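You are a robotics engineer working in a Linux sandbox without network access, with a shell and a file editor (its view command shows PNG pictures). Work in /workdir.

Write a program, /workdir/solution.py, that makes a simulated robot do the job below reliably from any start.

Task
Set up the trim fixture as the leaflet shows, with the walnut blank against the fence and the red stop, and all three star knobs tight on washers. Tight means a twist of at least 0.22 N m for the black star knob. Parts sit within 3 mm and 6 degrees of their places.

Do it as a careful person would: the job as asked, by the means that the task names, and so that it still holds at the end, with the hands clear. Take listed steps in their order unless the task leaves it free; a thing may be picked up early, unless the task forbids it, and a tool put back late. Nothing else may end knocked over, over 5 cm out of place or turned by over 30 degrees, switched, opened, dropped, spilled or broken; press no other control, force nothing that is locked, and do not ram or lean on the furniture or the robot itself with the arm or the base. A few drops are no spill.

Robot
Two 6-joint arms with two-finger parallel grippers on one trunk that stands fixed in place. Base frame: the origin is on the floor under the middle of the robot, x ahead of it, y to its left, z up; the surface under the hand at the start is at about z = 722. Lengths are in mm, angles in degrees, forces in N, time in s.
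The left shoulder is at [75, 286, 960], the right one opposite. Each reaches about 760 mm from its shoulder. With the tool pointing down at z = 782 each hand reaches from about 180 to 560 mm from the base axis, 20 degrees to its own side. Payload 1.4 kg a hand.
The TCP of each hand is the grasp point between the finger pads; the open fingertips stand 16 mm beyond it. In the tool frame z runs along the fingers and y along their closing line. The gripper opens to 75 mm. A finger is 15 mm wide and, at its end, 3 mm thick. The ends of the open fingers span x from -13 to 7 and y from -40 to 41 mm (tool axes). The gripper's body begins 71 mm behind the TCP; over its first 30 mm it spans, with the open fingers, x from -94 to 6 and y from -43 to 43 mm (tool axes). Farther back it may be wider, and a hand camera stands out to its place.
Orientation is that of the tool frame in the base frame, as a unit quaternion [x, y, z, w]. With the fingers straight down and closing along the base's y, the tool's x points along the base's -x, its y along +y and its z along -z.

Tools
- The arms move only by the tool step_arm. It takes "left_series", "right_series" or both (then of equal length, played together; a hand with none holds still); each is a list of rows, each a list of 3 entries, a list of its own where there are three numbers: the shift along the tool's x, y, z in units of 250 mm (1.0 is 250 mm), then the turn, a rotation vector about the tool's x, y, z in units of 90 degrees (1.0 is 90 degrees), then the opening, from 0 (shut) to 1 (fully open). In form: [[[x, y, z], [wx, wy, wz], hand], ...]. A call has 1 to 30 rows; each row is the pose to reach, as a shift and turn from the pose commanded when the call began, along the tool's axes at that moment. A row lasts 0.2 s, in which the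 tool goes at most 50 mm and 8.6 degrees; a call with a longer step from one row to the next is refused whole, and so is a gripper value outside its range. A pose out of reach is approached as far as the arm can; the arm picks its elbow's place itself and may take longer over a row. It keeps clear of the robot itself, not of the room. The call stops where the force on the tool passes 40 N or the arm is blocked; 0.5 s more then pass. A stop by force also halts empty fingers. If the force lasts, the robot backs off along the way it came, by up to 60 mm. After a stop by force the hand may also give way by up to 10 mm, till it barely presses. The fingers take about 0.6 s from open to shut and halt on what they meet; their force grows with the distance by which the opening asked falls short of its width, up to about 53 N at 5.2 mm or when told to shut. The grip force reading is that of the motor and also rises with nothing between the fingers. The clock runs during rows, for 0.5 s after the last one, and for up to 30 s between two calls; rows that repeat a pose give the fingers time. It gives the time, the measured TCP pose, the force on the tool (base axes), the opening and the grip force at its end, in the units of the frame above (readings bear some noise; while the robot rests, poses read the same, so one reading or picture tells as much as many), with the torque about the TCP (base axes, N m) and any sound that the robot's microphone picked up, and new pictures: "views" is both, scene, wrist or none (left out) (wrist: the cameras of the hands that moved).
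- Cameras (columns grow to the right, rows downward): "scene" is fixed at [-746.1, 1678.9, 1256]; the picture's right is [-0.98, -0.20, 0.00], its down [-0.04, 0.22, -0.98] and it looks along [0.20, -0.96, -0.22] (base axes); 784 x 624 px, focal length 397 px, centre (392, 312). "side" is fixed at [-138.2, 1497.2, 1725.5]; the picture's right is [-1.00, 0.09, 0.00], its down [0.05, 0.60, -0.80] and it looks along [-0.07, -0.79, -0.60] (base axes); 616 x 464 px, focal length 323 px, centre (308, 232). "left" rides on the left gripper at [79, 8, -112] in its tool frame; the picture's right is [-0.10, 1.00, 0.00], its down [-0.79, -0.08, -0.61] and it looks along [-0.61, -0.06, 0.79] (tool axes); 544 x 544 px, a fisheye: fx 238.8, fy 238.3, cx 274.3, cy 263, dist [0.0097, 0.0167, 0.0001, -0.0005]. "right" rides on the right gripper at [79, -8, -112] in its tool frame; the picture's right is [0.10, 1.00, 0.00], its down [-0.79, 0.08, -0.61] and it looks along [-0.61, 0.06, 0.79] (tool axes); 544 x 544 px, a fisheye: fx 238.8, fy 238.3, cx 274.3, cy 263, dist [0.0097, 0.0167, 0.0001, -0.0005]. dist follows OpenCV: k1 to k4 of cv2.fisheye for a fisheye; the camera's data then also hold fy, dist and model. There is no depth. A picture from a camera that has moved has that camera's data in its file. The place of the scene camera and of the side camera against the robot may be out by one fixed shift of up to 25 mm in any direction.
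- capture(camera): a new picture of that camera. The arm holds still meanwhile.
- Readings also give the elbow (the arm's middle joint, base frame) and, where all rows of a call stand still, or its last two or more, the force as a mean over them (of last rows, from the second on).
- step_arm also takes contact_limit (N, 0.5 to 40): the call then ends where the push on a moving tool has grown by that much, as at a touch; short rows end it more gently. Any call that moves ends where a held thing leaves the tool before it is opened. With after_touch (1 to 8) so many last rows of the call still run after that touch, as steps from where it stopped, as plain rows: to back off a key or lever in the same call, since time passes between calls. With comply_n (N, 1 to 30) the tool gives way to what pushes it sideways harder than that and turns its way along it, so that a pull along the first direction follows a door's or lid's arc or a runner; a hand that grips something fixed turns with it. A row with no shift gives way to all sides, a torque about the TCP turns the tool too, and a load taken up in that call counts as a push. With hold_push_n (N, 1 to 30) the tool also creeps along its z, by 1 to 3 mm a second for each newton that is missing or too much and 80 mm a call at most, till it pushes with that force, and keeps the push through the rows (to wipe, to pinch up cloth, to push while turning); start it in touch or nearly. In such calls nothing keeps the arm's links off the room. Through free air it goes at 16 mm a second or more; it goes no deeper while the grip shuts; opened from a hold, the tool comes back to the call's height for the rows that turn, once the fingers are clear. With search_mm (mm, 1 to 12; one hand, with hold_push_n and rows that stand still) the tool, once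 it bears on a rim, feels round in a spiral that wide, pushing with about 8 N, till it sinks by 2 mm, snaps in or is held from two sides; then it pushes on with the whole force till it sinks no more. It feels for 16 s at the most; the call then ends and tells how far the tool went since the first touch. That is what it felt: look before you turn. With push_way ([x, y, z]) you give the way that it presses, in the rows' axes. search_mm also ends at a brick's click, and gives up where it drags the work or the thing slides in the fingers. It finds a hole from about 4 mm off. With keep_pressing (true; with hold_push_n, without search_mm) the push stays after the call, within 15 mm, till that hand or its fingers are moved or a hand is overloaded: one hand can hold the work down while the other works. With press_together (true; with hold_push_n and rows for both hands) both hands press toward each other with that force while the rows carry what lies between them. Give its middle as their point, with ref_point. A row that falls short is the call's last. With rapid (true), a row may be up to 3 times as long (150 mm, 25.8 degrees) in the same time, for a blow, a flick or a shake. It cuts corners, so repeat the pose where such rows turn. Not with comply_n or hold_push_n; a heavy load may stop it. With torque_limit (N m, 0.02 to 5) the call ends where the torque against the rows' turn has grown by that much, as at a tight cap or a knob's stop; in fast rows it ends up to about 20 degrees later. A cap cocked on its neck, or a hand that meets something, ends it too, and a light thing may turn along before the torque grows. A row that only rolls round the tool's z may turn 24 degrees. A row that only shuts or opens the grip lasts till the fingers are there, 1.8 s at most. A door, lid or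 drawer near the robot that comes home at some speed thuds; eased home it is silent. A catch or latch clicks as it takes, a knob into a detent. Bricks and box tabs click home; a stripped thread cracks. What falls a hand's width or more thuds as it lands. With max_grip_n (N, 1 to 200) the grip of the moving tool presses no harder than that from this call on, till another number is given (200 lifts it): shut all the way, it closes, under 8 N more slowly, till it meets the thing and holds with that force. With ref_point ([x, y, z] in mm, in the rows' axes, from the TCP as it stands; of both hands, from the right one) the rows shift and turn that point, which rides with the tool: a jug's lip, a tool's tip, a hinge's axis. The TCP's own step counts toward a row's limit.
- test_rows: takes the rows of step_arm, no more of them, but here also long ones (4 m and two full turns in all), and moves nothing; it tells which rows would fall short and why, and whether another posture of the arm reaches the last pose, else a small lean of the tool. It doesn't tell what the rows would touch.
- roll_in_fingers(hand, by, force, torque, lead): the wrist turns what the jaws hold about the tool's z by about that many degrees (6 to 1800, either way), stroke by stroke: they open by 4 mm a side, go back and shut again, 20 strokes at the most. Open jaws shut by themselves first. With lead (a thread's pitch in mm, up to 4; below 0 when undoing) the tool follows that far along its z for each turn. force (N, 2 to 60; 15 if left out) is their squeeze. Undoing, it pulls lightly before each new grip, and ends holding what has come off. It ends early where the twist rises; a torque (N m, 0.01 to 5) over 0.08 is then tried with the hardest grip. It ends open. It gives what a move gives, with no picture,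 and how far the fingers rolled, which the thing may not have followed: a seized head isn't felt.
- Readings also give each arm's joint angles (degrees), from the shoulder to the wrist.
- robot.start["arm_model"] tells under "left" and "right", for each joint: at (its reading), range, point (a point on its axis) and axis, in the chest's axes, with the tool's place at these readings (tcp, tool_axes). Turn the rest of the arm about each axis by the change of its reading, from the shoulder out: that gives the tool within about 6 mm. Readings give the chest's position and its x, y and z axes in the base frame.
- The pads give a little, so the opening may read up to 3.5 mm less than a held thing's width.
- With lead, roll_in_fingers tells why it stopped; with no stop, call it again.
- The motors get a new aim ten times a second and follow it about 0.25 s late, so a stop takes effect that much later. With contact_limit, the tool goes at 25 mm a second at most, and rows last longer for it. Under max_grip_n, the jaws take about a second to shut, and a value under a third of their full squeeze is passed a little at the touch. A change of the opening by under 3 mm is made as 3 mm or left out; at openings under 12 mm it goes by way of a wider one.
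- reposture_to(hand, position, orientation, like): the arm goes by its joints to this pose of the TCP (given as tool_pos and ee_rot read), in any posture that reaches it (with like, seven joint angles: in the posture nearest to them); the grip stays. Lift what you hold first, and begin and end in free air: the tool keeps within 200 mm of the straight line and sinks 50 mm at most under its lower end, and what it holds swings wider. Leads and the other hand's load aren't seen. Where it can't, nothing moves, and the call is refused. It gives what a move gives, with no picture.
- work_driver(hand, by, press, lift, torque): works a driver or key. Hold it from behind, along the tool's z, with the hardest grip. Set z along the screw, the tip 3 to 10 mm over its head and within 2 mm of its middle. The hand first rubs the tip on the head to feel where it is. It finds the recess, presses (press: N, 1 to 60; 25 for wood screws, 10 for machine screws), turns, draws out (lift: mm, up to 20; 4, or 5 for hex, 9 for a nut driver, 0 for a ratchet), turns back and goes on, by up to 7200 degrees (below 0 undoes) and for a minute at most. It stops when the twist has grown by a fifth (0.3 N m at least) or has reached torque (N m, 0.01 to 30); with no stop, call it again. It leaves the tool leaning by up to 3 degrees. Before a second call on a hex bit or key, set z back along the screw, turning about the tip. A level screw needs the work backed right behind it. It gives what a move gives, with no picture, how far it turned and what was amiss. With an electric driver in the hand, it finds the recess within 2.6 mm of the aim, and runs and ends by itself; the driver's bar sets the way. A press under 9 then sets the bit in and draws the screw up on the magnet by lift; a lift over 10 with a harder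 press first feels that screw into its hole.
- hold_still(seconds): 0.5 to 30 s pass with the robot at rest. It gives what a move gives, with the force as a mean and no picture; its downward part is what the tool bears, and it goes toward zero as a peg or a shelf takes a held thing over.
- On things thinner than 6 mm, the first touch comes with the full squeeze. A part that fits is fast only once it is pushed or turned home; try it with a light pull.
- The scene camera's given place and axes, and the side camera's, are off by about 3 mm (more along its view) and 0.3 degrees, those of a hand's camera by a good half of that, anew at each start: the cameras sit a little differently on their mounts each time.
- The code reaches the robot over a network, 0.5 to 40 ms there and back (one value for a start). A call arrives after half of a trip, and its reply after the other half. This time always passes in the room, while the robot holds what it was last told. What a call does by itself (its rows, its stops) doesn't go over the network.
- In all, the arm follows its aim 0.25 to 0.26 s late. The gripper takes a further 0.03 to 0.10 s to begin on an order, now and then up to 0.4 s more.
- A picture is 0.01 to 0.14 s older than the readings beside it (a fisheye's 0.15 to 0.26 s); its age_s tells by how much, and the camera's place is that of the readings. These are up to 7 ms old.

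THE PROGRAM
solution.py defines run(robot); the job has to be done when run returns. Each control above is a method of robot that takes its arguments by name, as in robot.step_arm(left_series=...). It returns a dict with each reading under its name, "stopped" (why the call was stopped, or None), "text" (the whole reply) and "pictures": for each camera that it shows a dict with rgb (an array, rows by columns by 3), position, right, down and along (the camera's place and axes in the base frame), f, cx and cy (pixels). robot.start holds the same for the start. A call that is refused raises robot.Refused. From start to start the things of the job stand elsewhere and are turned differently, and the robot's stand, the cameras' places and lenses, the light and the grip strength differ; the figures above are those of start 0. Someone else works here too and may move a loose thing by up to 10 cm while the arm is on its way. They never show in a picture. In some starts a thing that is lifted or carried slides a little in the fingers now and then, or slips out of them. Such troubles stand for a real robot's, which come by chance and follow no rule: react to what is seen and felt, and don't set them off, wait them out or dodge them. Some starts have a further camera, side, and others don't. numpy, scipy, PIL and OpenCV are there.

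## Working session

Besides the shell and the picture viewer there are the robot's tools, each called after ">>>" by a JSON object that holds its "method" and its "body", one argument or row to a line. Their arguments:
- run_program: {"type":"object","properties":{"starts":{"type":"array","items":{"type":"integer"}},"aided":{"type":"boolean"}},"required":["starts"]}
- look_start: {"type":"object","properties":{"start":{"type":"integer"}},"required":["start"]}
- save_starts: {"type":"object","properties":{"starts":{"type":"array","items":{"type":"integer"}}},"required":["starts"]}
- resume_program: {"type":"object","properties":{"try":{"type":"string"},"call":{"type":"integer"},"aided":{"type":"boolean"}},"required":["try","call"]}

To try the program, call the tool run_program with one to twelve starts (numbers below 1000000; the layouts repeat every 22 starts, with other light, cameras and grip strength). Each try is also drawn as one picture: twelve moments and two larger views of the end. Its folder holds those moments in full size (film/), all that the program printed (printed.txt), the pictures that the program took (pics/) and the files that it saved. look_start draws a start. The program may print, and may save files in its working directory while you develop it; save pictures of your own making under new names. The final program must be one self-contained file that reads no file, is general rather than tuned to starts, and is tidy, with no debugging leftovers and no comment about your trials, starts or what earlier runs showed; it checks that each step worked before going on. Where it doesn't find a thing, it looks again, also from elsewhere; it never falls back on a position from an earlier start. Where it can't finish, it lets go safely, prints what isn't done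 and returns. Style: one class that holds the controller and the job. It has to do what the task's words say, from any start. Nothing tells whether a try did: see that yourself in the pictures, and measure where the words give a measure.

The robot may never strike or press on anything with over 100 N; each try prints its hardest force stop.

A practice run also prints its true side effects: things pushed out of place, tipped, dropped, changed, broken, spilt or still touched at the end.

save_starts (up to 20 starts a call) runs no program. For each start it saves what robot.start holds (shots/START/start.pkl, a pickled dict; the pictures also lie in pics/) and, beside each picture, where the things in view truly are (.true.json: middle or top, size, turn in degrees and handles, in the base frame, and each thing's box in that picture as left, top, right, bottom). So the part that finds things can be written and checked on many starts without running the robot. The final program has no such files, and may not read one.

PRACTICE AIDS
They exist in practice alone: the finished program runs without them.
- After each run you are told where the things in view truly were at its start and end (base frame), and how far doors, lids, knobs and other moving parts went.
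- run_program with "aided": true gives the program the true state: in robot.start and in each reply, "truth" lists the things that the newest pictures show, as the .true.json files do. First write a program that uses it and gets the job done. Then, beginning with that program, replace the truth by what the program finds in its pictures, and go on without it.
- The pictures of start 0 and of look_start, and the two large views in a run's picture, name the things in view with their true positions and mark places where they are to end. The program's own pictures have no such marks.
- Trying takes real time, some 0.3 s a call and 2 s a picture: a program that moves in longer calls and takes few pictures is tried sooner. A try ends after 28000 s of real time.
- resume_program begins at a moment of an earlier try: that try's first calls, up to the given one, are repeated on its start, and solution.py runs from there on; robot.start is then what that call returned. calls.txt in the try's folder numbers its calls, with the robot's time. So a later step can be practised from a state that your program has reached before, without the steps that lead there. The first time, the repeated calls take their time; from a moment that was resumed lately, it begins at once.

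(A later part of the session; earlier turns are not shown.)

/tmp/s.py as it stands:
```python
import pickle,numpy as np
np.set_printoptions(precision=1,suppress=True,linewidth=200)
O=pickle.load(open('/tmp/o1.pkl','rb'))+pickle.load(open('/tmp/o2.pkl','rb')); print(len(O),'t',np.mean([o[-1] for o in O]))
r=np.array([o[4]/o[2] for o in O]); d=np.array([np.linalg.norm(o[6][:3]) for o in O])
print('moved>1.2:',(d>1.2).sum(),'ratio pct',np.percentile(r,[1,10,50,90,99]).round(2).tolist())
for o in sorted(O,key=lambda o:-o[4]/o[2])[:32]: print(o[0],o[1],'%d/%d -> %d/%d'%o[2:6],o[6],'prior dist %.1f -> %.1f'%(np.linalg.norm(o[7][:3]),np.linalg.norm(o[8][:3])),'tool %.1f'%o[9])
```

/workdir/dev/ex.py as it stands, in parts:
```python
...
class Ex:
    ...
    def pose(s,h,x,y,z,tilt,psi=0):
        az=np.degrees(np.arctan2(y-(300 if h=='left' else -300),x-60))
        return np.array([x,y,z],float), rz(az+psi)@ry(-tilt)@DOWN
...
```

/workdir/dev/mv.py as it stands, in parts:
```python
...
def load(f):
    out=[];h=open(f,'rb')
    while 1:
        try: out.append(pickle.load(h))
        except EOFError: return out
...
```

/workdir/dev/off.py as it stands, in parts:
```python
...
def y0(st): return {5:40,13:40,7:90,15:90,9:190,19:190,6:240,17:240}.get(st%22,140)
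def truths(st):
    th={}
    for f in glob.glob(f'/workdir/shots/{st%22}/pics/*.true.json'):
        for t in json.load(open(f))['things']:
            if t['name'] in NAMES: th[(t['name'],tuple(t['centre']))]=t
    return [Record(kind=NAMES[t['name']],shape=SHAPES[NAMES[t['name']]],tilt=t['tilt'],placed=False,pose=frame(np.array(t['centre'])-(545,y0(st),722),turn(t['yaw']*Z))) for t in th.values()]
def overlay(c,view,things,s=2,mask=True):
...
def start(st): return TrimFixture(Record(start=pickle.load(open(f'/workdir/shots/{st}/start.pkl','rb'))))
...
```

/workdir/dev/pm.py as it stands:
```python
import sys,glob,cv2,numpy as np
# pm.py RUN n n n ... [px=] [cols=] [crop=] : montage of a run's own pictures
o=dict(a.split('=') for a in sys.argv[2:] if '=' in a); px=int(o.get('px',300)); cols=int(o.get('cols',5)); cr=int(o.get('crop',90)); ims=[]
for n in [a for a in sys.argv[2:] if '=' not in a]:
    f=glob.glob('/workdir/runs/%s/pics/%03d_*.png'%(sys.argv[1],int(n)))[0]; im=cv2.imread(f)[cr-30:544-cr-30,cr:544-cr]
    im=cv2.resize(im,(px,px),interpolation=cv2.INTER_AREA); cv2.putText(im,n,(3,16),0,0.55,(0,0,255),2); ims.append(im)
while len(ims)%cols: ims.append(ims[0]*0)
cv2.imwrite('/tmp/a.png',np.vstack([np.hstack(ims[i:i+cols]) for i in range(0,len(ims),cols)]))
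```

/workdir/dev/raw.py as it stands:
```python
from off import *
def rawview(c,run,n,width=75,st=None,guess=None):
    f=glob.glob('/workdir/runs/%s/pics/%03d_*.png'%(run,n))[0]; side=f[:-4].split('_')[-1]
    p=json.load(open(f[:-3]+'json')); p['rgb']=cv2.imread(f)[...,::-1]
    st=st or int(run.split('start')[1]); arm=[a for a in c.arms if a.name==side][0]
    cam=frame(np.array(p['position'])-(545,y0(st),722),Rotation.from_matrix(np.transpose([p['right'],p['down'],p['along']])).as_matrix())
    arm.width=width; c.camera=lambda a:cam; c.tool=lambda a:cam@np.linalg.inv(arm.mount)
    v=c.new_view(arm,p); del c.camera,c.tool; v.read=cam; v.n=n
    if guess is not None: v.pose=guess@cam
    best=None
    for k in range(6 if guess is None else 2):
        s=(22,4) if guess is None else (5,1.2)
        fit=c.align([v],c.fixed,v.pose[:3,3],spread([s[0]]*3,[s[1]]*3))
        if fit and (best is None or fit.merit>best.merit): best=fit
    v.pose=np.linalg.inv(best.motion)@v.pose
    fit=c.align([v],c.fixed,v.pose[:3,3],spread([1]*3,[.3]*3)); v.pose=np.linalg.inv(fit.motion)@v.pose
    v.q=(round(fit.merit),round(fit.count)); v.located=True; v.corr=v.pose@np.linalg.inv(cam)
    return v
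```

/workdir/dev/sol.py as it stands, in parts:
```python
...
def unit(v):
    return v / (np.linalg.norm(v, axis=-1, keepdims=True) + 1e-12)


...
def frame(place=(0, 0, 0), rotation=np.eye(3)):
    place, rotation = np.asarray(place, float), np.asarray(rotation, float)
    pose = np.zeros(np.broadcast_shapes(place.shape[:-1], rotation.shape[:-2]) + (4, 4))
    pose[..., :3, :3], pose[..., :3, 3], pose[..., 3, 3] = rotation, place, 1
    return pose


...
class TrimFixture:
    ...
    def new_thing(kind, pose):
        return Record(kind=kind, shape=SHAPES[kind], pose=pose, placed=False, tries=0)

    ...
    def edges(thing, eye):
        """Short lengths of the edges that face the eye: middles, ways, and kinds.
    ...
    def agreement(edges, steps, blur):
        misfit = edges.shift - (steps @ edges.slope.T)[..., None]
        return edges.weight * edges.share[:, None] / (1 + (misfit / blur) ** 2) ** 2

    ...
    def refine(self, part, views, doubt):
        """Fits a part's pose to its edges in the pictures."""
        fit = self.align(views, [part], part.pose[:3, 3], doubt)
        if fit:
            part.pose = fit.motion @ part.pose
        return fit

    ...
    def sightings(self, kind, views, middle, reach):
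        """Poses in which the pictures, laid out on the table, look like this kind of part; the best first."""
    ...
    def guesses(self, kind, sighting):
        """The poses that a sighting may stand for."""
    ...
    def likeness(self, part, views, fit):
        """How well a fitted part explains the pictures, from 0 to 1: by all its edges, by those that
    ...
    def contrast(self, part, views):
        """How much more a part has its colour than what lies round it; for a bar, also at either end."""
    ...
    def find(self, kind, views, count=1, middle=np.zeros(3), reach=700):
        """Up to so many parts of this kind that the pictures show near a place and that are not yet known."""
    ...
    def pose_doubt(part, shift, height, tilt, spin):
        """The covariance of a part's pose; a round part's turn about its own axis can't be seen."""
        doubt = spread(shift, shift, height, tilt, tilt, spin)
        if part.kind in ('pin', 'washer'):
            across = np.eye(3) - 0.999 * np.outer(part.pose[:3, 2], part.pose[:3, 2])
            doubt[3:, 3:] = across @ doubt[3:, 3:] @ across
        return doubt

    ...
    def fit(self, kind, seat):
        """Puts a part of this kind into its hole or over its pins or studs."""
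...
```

View /tmp/a1.png

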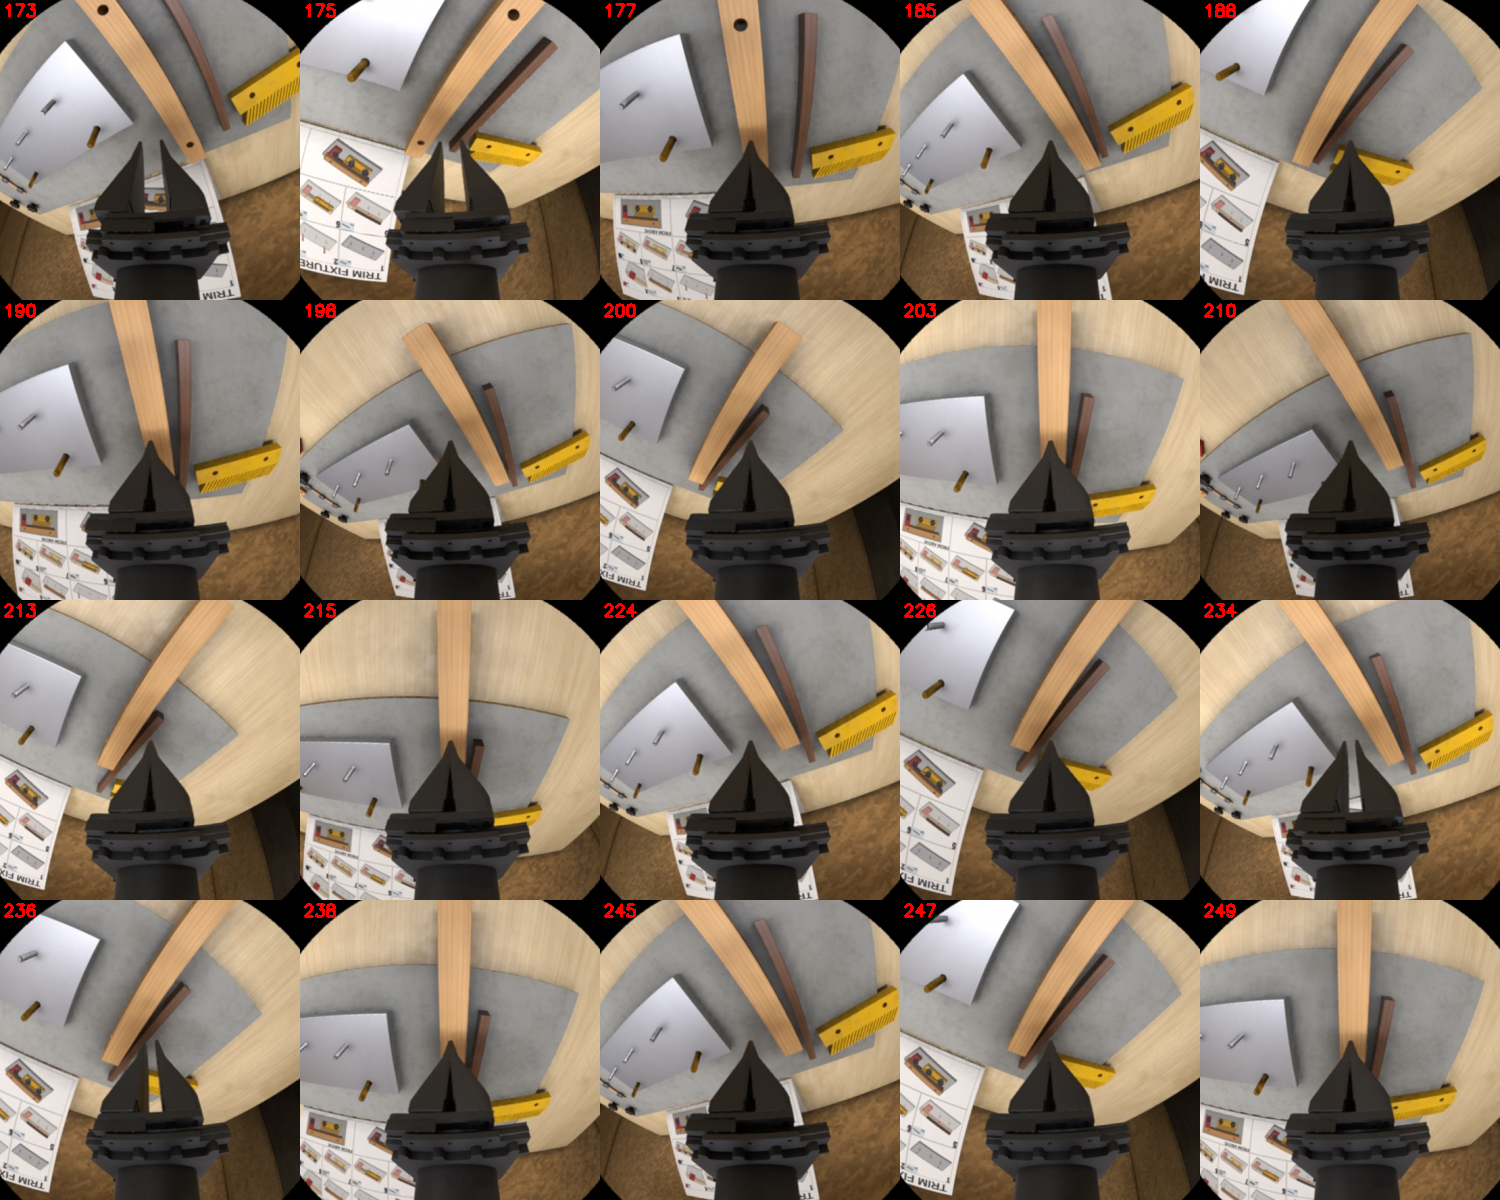

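View /tmp/a2.png

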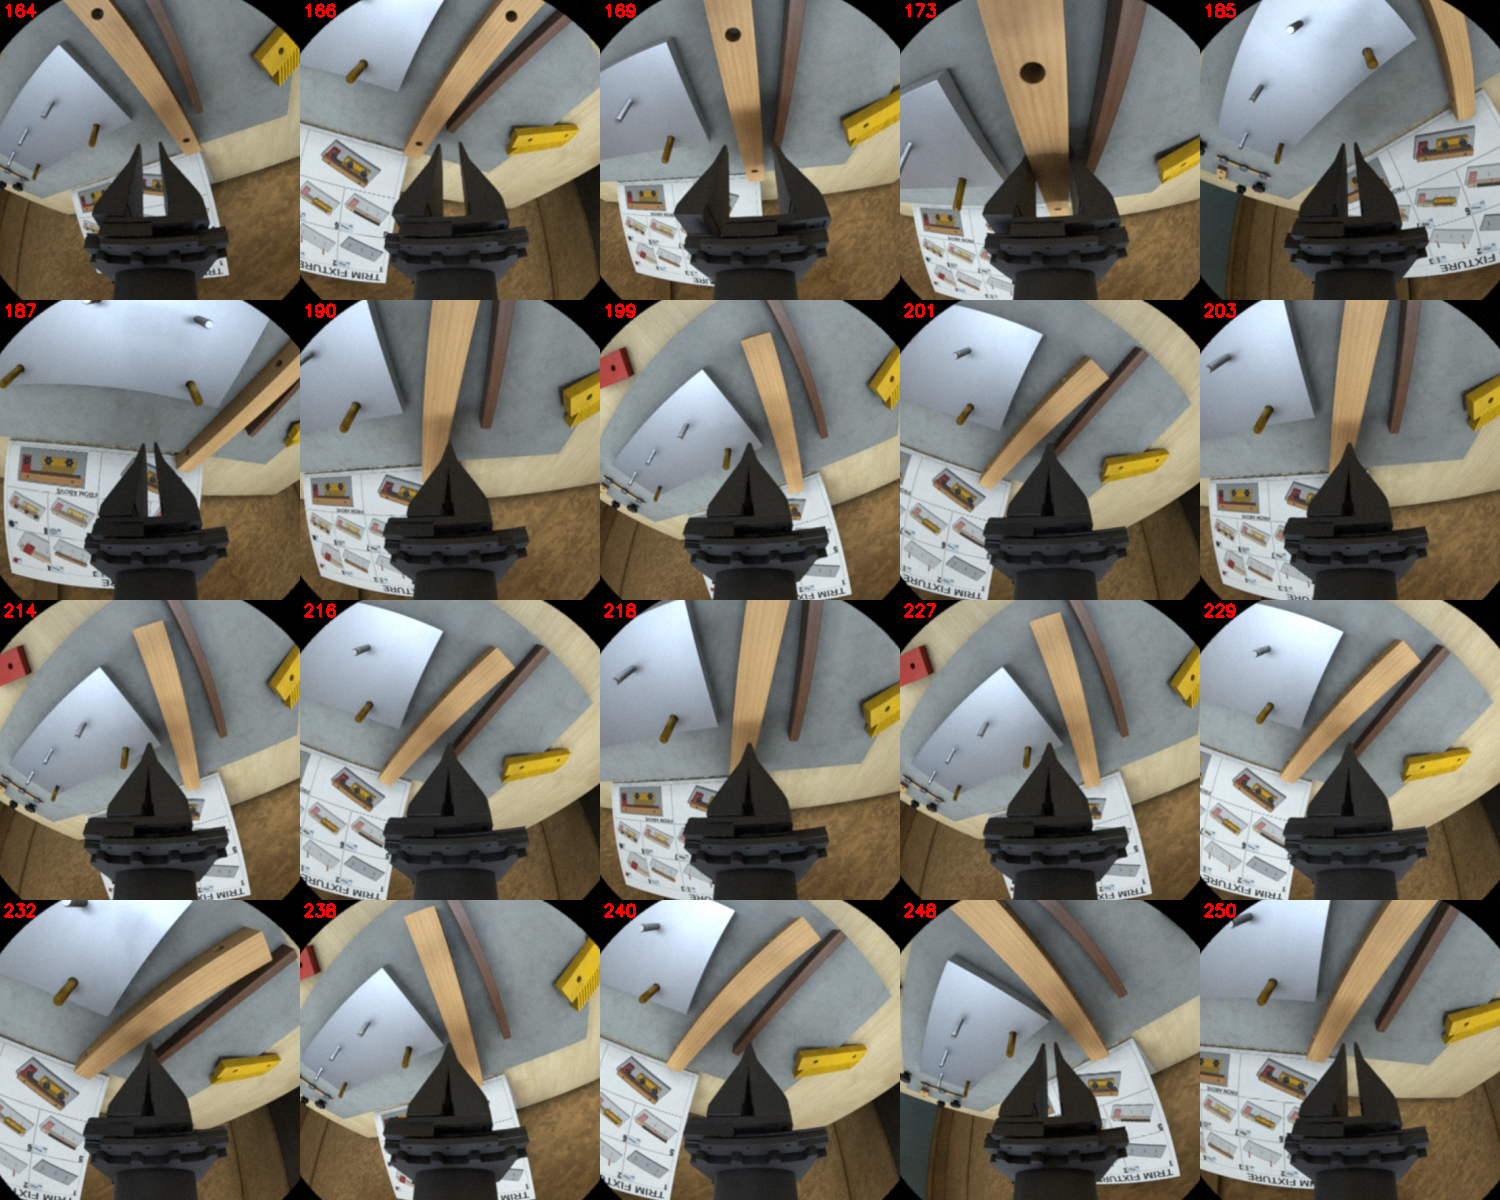

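```bash
cd /workdir && python3 dev/pm.py 039_start2006 511 513 520 522 524 533 535 537 541 544 546 634 636 640 643 651 px=250 cols=8 crop=50 && cp /tmp/a.png /tmp/a1.png; cat runs/039_start2018/printed.txt;  ls runs/039_start2018/pics | tr '\n' ' ' | sed 's/[0-9]*_[a-z]*.json //g; s/.png//g' | cut -c1-1400; cat dev/e8.py; cat build.py; cat dev/t33.py | head -20; python3 - <<'E'
import pickle,glob
s=pickle.load(open(sorted(glob.glob('/workdir/shots/*/start.pkl'))[0],'rb'))
print(s['arm_model']['left']['range'])
E
```

```text
Trying again, since neither hand can take the pin.
Trying again, since neither hand can take the pin.
Trying again, since neither hand can take the pin.
Trying again, since neither hand can take the pin.
Trying again, since neither hand can take the pin.
Trying again, since neither hand can take the pin.
Trying again, since neither hand can take the pin.
Trying again, since neither hand can take the pin.
Trying again, since neither hand can take the pin.
The trim fixture is set up.
000_left 000_right 000_scene 000_side 005_left 006_right 010_left 013_left 015_left 018_left 020_left 024_right 027_right 029_right 032_right 034_right 043_left 046_left 053_left 055_left 064_right 067_right 069_right 074_right 078_right 080_right 086_right 092_right 097_right 1013_left 101_right 1033_left 1051_left 1056_left 1066_left 107_left 1081_left 1097_left 109_left 1112_left 112_left 1130_left 120_left 123_left 125_left 130_left 133_left 137_left 144_left 146_left 153_left 155_left 161_left 164_left 170_left 173_left 179_left 181_left 188_left 190_left 197_left 199_left 205_left 207_left 214_left 216_left 220_right 222_right 225_left 231_left 234_left 236_left 242_left 244_left 248_left 251_left 258_left 260_left 262_left 269_left 272_left 274_left 280_left 282_left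 284_left 288_left 291_left 298_left 300_left 302_left 306_left 310_left 312_left 316_left 321_left 324_left 331_left 333_left 335_left 339_left 343_left 346_left 350_left 352_left 354_left 367_left 372_left 375_left 382_left 384_left 390_left 392_left 394_left 401_left 404_left 406_left 410_left 413_left 416_left 424_right 426_right 429_left 433_left 437_left 439_left 444_left 448_left 450_left 453_left 456_left 464_right 466_right 469_left 474_left 477_left 479_left 482_left 486_left 489_left 496_right 498_right 500_right 505_right 508_right 511_right 516_right 520_right 522_right 525_right 528_right 534_ri
def run(robot):
    t=robot.start['time']
    src,n,st=('035_start1063',6,1063) if abs(t-745)<10 else ('035_start1063',8,1063) if abs(t-924)<10 else ('025_start306',8,306)
    c=Dev(robot,'/workdir/runs/%s/ck_%d.pkl'%(src,n)); c.st=st; c.failures=[]; c.retries=0
    for a in c.arms: c.read(a); a.opening=a.width; a.held=None; a.aim=c.forward(a,a.joints).pose
    try:
        for k in range(n-6,3): c.attempt(c.fit,'washer',SEATS['washer'][k])
    except Exception: c.note(traceback.format_exc()); print(traceback.format_exc()[-200:])
    c.note('END t=%.0f real=%.0f cpu=%.0f'%(c.reply['time'],time.time()-c.t0,time.process_time()))
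import glob,sys,re
s=''.join(open(f).read() for f in sorted(glob.glob('/workdir/src/*.py')))
open('/workdir/dev/sol.py','w').write(s)
if len(sys.argv)>1 and sys.argv[1]!='final':
    s+="\n\nimport sys as _sys; _sys.path.insert(0,'/workdir/dev')\n"+open('/workdir/dev/harness.py').read()+open('/workdir/dev/%s.py'%sys.argv[1]).read()
elif len(sys.argv)>1:
    s=re.sub(r'    def (note|mark)\(.*\n        pass\n\n?','',s)
    s=re.sub(r'(?m)^ +self\.(note|mark)\(.*\n','',s)
    s=re.sub(r'\n{4,}','\n\n\n',s).replace('\n\n\n    ','\n\n    ')
if len(sys.argv)>1: open('/workdir/solution.py','w').write(s)
compile(s,'solution.py','exec')
from off import *
import sys
class U(pickle.Unpickler):
    def find_class(s,m,n):
        return super().find_class(m,n)
def ck(run,n):
    c=start(0); d=pickle.load(open(f'/workdir/runs/{run}/ck_{n}.pkl','rb')); c.__dict__.update(d['state'])
    for t in c.fixed+c.parts: t.shape=SHAPES[t.kind]
    c.__dict__.setdefault("failures",[]); return c
if __name__=='__main__':
  for f in sorted(glob.glob('/workdir/runs/02[12]*/ck_2.pkl')):
    run=f.split('/')[-2]; c=ck(run,2); st=int(run.split('start')[1])
    L=[l.split() for l in open(f'/workdir/runs/{run}/log.txt') if 'PLAN fence' in l][0]
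    print(run,st%22,*[(c.base(a)+(545,y0(st),722))[:2].round() for a in c.arms],'yaw %.1f'%np.degrees(np.arctan2(c.stand(c.arms[0])[1,0],c.stand(c.arms[0])[0,0])),c.arms[0].hidden[OFFSET],L[3:])
  a=c.arms[0]; print(a.limits); a.hidden*=0
  for j4 in (13,20,24,28,32,38,45,55):
    q=np.array([0,60,j4,60,90,0.]); 
    P=c.forward(a,np.array([[0,j2,j4,60,90,0] for j2 in np.arange(40,100,.5)])).points[:,4]; i=np.abs(P[:,2]-722-235).argmin(); print(j4,(P[i]-a.points[0]).round(),end=' ')
[[-148.0, 173.0], [-88.0, 118.0], [0.0, 0.0], [2.0, 175.0], [-88.0, 88.0], [2.0, 178.0], [-118.0, 118.0]]
```

View /tmp/a1.png

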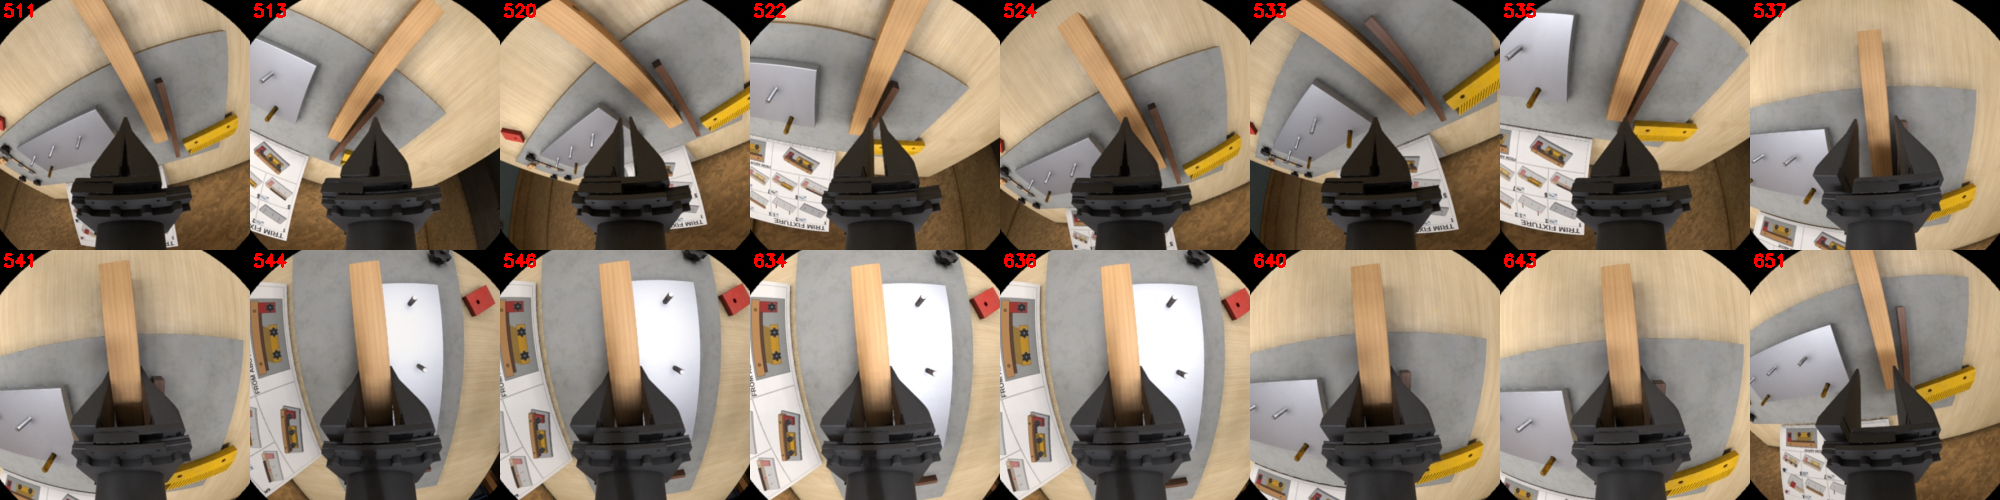

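```bash
cd /workdir && python3 dev/pm.py 039_start2018 64 67 69 74 78 80 86 92 97 101 107 109 112 120 123 125 130 133 137 144 146 153 155 161 164 170 173 179 181 188 190 197 199 205 207 214 216 220 222 225 px=250 cols=8 crop=70 && cp /tmp/a.png /tmp/a1.png; cat dev/off.py | head -60; cat dev/harness.py | head -80
```

```text
from sol import *
import pickle,json,glob,time
from vis import save
np.set_printoptions(suppress=True,linewidth=200,precision=1)
NAMES={'brass dowel pin':'pin','beech fence bar':'fence','red stop block':'stop','walnut edging blank':'blank','yellow featherboard':'featherboard','thick steel washer':'washer','black star knob':'knob'}
def y0(st): return {5:40,13:40,7:90,15:90,9:190,19:190,6:240,17:240}.get(st%22,140)
def truths(st):
    th={}
    for f in glob.glob(f'/workdir/shots/{st%22}/pics/*.true.json'):
        for t in json.load(open(f))['things']:
            if t['name'] in NAMES: th[(t['name'],tuple(t['centre']))]=t
    return [Record(kind=NAMES[t['name']],shape=SHAPES[NAMES[t['name']]],tilt=t['tilt'],placed=False,pose=frame(np.array(t['centre'])-(545,y0(st),722),turn(t['yaw']*Z))) for t in th.values()]
def overlay(c,view,things,s=2,mask=True):
    im=cv2.resize(view.image.clip(0,255).astype(np.uint8),None,fx=s,fy=s,interpolation=cv2.INTER_CUBIC)
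    eye=view.pose[:3,3]
    for t in things:
        P,W,k=c.edges(t,eye); ok=np.ones(len(P),bool)
        for o in things: ok&=~c.hidden_by(o,eye,P,-0.3)
        for p in (c.project(view,P[ok])+.5)*s-.5:
            if np.abs(p).max()<1e4: cv2.circle(im,tuple(np.round(p*16).astype(int)),8,(255,0,255),-1,cv2.LINE_AA,4)
    if mask:
        cs,_=cv2.findContours(cv2.resize(view.free.astype(np.uint8),None,fx=s,fy=s),cv2.RETR_LIST,cv2.CHAIN_APPROX_NONE); cv2.drawContours(im,cs,-1,(0,255,0),1)
    return im
def start(st): return TrimFixture(Record(start=pickle.load(open(f'/workdir/shots/{st}/start.pkl','rb'))))
def crop(c,v,at,size,px=250,things=(),allthings=()):
    eye=v.pose[:3,3]; at=np.array(at,float); z=at-eye; D=np.linalg.norm(z); z/=D; x=unit(np.cross(z,Z)); y=np.cross(z,x)
    a=(np.arange(px)-px/2+.5)/px*size
    uv=c.project(v,at+a[None,:,None]*x+a[:,None,None]*y).astype(np.float32)
    im=cv2.remap(v.image.astype(np.float32),uv,None,cv2.INTER_LANCZOS4).clip(0,255).astype(np.uint8)
    for t in things:
        P,W,k=c.edges(t,eye); ok=np.ones(len(P),bool)
        for o in list(things)+list(allthings): ok&=~c.hidden_by(o,eye,P,-0.3)
        d=P[ok]-eye; d=d/(d@z)[:,None]*D
        for p in np.c_[d@x,d@y]/size*px+px/2-.5:
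            if np.abs(p).max()<1e4: cv2.circle(im,tuple(np.round(p*16).astype(int)),12,(255,0,255) if t.kind!='stop' else (0,255,255),-1,cv2.LINE_AA,4)
    cv2.putText(im,'%d el%d'%(D,np.degrees(np.arcsin(-z[2]))),(3,12),0,0.42,(0,0,255))
    return im
def allviews():
    V=pickle.load(open('/workdir/dev/views.pkl','rb'))
    for st,v in V: v.image=v.image.astype(np.float32)
    return V
import pickle, time, json, glob, os, traceback
np.set_printoptions(suppress=True,linewidth=220,precision=1)
NAMES={'brass dowel pin':'pin','beech fence bar':'fence','red stop block':'stop','walnut edging blank':'blank','yellow featherboard':'featherboard','thick steel washer':'washer','black star knob':'knob'}
class Proxy:
    def __init__(s,r): s._r=r; s.n=0; s.start=r.start; s.Refused=r.Refused; s.truth={}
    def __getattr__(s,k):
        f=getattr(s._r,k)
        def g(**kw):
            s.n+=1; r=f(**kw)
            if isinstance(r,dict) and r.get('truth'): s.truth=r['truth']
            return r
        return g
def _y0(st): return {5:40,13:40,7:90,15:90,9:190,19:190,6:240,17:240}.get(st%22,140)
class Dev(TrimFixture):
    def __init__(s,robot,ckpt=None):
        s.st=int(os.path.basename(os.getcwd()).split('start')[1].split('_')[0]) if 'start' in os.getcwd() else -1
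        s.f=open('log.txt','w',buffering=1); s.vf=open('views.pkl','wb'); s.mf=open('moves.pkl','wb'); s.t0=time.time(); s.nv=0
        if ckpt:
            d=pickle.load(open(ckpt,'rb')); s.__dict__.update(d['state']); s.robot=Proxy(robot); s.robot.n=d['n']; s.reply=robot.start; s.hand_clouds={}
            for t in s.fixed+s.parts: t.shape=SHAPES[t.kind]
        else: super().__init__(Proxy(robot))
    def note(s,*w):
        if w[0]=='MISHAP' and not isinstance(w[1],Mishap): print(traceback.format_exc(),file=s.f)
        print('%d'%s.robot.n,*[np.round(x,2) if isinstance(x,(float,np.floating)) else x for x in w],file=s.f)
    def mark(s,name):
        st={k:v for k,v in s.__dict__.items() if k not in('robot','f','vf','mf','reply','hand_clouds','t0','nv')}
        pickle.dump(dict(state=st,n=s.robot.n),open('ck_%s.pkl'%name,'wb')); s.note('== CKPT',name,'t=%.0f real=%.0f cpu=%.0f'%(s.reply['time'],time.time()-s.t0,time.process_time()))
    def locate(s,view):
        before=view.pose; fit=super().locate(view); view.n=s.nv; s.nv+=1
        s.note('  view',view.n,view.arm.name[0],'%d/%d'%(fit.merit,fit.count) if fit else None,between(before,view.pose))
        a=view.arm
        pickle.dump(dict(n=view.n,call=s.robot.n,arm=a.name,png=cv2.imencode('.png',s.reply['pictures'][a.name]['rgb'])[1],pose=view.pose,before=before,tool=s.tool(a),joints=a.joints,width=a.width,free=np.packbits(view.free),lens=view.lens,focal=view.focal,centre=view.centre,parts=[(t.kind,(view.pose@a.grasp if a.held is t else t.pose),t.placed,a.held is t) for t in s.parts],truth=s.robot.truth),s.vf); s.vf.flush()
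        return fit
    def refine(s,part,views,doubt):
        before=part.pose; fit=super().refine(part,views,doubt)
        s.note('  refine',part.kind,'%d/%d'%(fit.merit,fit.count) if fit else None,between(before,part.pose),'at',part.pose[:3,3]); return fit
    def play(s,arm,rows,**o):
        q0=arm.joints; super().play(arm,rows,**o)
        pickle.dump((_sys._getframe(1).f_code.co_name,arm.name,q0,np.array(rows),arm.joints,arm.held.kind if arm.held else None,arm.force),s.mf); s.mf.flush()
    def true_parts(s):
        th={}
        for f in glob.glob(f'/workdir/shots/{s.st%22}/pics/*.true.json'):
            for t in json.load(open(f))['things']:
                if t['name'] in NAMES: th[(t['name'],tuple(t['centre']))]=t
        s.parts=[s.new_thing(NAMES[t['name']],frame(np.array(t['centre'])-(545,_y0(s.st),722)+(0,0,.5*('washer' in t['name'])),turn(t['yaw']*Z)@turn((t['tilt'] if t['tilt']>20 else 0)*X))) for t in th.values()]
    def told(s,tag=''):
        a=[a for a in s.arms if a.held]
        s.note(tag,*[(x.held.pose[:3,3],between(frame(),x.held.pose)[3:].round(1).tolist() if 0 else x.held.pose[:3,2]*57.3,'F',x.force,'w',x.width) for x in a],[l for l in s.reply['text'].split('\n') if 'sound' in l or 'hear' in l])
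def tk(c,near,kind='knob'):
    """truth nearest to a place (world)"""
    T=c.robot.truth
    if not T: return None
    L=T if isinstance(T,list) else [t for v in T.values() for t in (v['things'] if isinstance(v,dict) else v)]
    L=[t for t in L if NAMES.get(t['name'])==kind]
    if not L: return None
    o=np.array([545,_y0(c.st),722]); t=min(L,key=lambda t:np.linalg.norm(t['centre']-o-near))
    return 'TRUE',(t['centre']-o).tolist(),t['yaw'],t['tilt'],{k:v for k,v in t.items() if k not in('name','centre','size','yaw','tilt','box','foot_top_z')}
def sounds(c): return [l for l in c.reply['text'].split('\n') if 'sound' in l or 'hear' in l or 'click' in l or 'crack' in l]

def _misfit(s,part,seat,views):
    r=TrimFixture.misfit(s,part,seat,views); s.note('   seat-truth',len(views),part.pose[:3,3],tk(s,seat[:3,3],part.kind)); return r
Dev.misfit=_misfit
def _confirm(s,part,view):
    try: TrimFixture.confirm(s,part,view)
    finally: s.note('   hover-truth',part.pose[:3,3],tk(s,part.pose[:3,3],part.kind))
Dev.confirm=_confirm
```

View /tmp/a1.png

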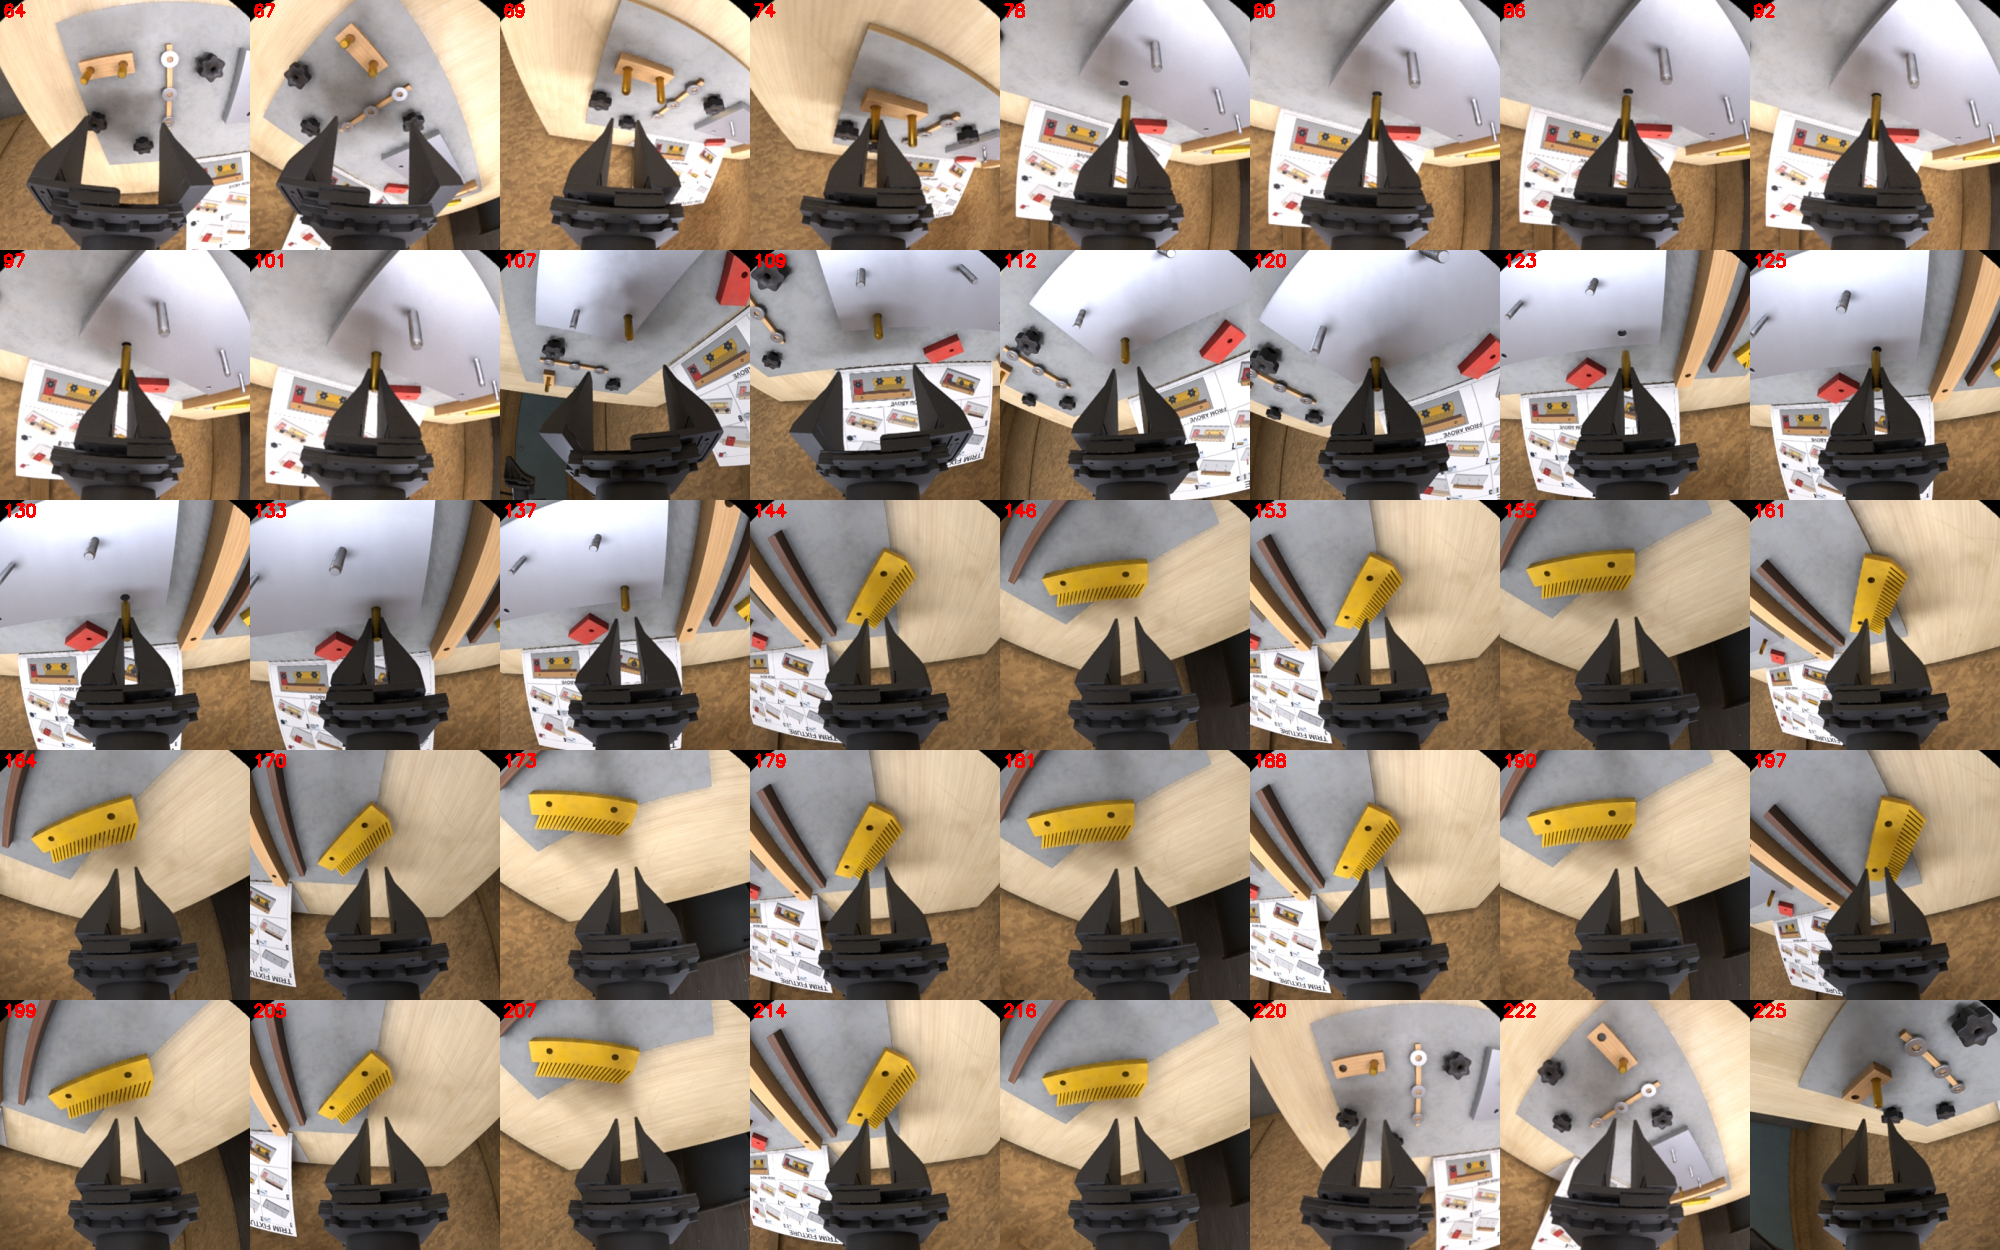

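```bash
cd /workdir && export OMP_NUM_THREADS=1 OPENBLAS_NUM_THREADS=1 && python3 build.py && cat > dev/t70.py <<'E'
from raw import *
import sys
run=sys.argv[1]; st=int(run.split('start')[1])
c=start(st%22); c.retries=0
for a in c.arms: a.stand=frame((-545,-y0(st),-722))
T=truths(st); print([(t.kind,t.pose[:3,3].round(),round(np.degrees(np.arctan2(t.pose[1,0],t.pose[0,0])))) for t in T if t.kind in('fence','blank','featherboard')])
c.parts=[t for t in T if t.kind in('blank','featherboard')]
for t in c.parts: t.tries=0
f=[t for t in T if t.kind=='fence'][0]
V=[rawview(c,run,int(n),18) for n in sys.argv[2:]]
print([v.q for v in V])
pickle.dump([(v.n,v.pose) for v in V],open('/tmp/v.pkl','wb'))
for k in range(6):
    F=c.find('fence',V,1,f.pose[:3,3],290)
    for p in F: print('%.2f'%p.likeness,p.pose[:3,3],p.pose[:3,0]*100,p.pose[:3,2]*100)
cv2.imwrite('/tmp/a.png',np.hstack([overlay(c,v,F,1,False)[...,::-1] for v in V]))
E
cd dev && time python3 t70.py 039_start2006 173 175
```

```text
[('fence', array([  0., 205.,  27.]), 0), ('blank', array([  0., 265.,  22.]), 0), ('featherboard', array([ 75., 363.,  20.]), -76)]
[(245, 437), (149, 212)]
0.31 [  0.1 205.5  26.9] [-100.    -0.    -0.1] [ -0.  100.    0.5]
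0.34 [  0.1 205.5  26.9] [-100.    -0.    -0.1] [ -0.  100.    0.5]
0.34 [  0.1 205.5  26.9] [-100.    -0.    -0.1] [ -0.  100.    0.5]
0.31 [  0.1 205.5  26.9] [-100.    -0.    -0.1] [ -0.  100.    0.6]
0.31 [  0.1 205.5  26.9] [-100.    -0.    -0.1] [ -0.  100.    0.6]
0.31 [  0.1 205.5  26.9] [-100.    -0.    -0.1] [ -0.  100.    0.5]
real	0m26.835s
user	0m26.599s
sys	0m0.129s
```

View /tmp/a.png

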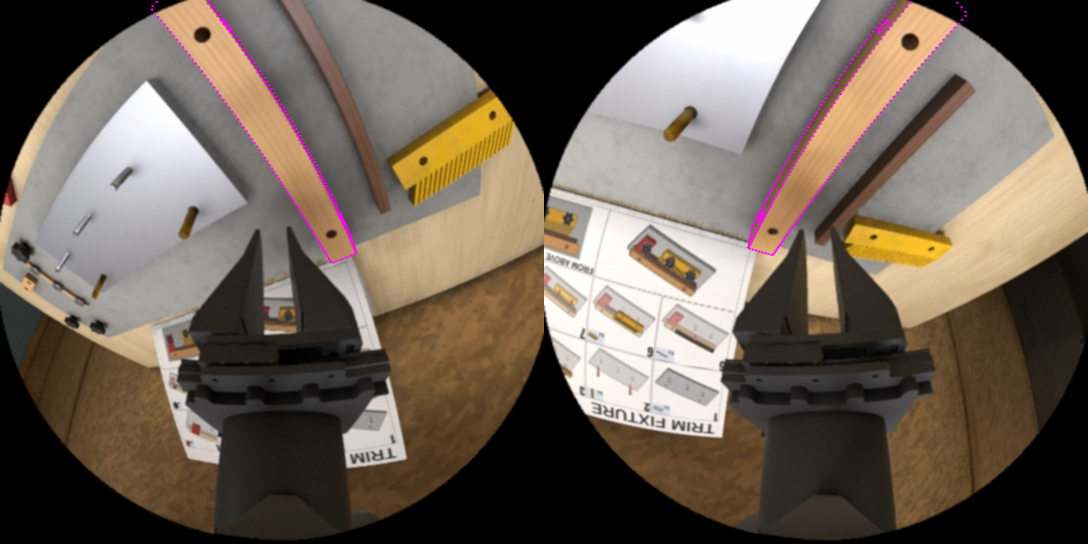

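```bash
cd /workdir/dev && export OMP_NUM_THREADS=1 OPENBLAS_NUM_THREADS=1 && cat > t71.py <<'E'
from raw import *
run='039_start2006'; st=2006
c=start(st%22); c.retries=0
for a in c.arms: a.stand=frame((-545,-y0(st),-722))
T=truths(st)
c.parts=[t for t in T if t.kind in('blank','featherboard')]
f=[t for t in T if t.kind=='fence'][0]
V=[rawview(c,run,int(n),18) for n in (173,175)]
S=c.sightings('fence',V,f.pose[:3,3],290)[:3]
print([(s[:3,3],s[:3,0]*100) for s in S])
ims=[]
for pose in c.guesses('fence',S[0]):
    p=c.new_thing('fence',pose); fit=c.refine(p,V,c.pose_doubt(p,4,.4,.5,2.5))
    ways = unit(fit.edges.slope[:, :3]) @ p.pose[:3, :2]
    ag = c.agreement(fit.edges, fit.step, 0.8).max(1)
    print(pose[:3,3],p.pose[:3,3],'up %.1f'%p.pose[2,2],'%d/%d'%(fit.merit,fit.count),(ag @ ways ** 2 / (fit.edges.share @ ways ** 2 + 2))*100,'%.2f %.2f'%(c.contrast(p,V),c.likeness(p,V,fit)))
p=c.new_thing('fence',f.pose);  fit=c.refine(p,V,c.pose_doubt(p,4,.4,.5,2.5)); print(p.pose[:3,3],c.likeness(p,V,fit))
cv2.imwrite('/tmp/a.png',np.hstack([overlay(c,v,[p],1,False)[...,::-1] for v in V]))
E
python3 t71.py
```

```text
[(array([ 13., 206.,  27.]), array([100.,   0.,   0.])), (array([ 40., 203.,  27.]), array([-99.8,   7. ,   0. ])), (array([ -5., 203.,  27.]), array([99. , 13.9,  0. ]))]
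[-23. 206.  27.] [-23.4 205.5  26.9] up 1.0 208/384 [ 0.7 56.7] 0.01 0.11
[-11. 206.  27.] [ -0.4 205.5  27. ] up 1.0 249/429 [55.5 57. ] 0.10 0.28
[  1. 206.  27.] [ -0.4 205.5  27. ] up 1.0 249/429 [55.2 57. ] 0.08 0.27
[ 13. 206.  27.] [ -0.3 205.5  27. ] up 1.0 250/428 [54.7 57.1] 0.06 0.26
[ 25. 206.  27.] [ 24.9 205.5  26.9] up 1.0 215/452 [ 0.3 51.5] 0.01 0.10
[ 37. 206.  27.] [ 36.9 205.5  26.9] up 1.0 210/455 [ 4.5 50.6] 0.01 0.10
[ 49. 206.  27.] [ 44.7 205.5  27. ] up 1.0 203/446 [ 5.4 49.9] 0.04 0.11
[-23. 206.  27.] [-23.8 205.5  26.9] up -0.0 209/379 [ 0.7 47.7] 0.01 0.11
[-11. 206.  27.] [ -0.4 205.5  27. ] up -0.0 227/415 [42.6 63.6] 0.10 0.24
[  1. 206.  27.] [  0.1 205.5  26.9] up -0.0 229/415 [43.6 64.8] 0.25 0.32
[ 13. 206.  27.] [  0.5 205.5  26.9] up -0.0 229/415 [41.8 64.2] 0.13 0.26
[ 25. 206.  27.] [ 26.2 205.5  26.9] up -0.0 215/441 [ 0.5 44.3] 0.06 0.11
[ 37. 206.  27.] [ 36.9 205.5  27. ] up -0.0 211/443 [ 6.8 43.3] 0.01 0.11
[ 49. 206.  27.] [ 44.6 205.5  27. ] up -0.0 203/434 [ 7.7 42.4] 0.04 0.12
[ -0.4 205.5  27. ] 0.2708429626076884
```

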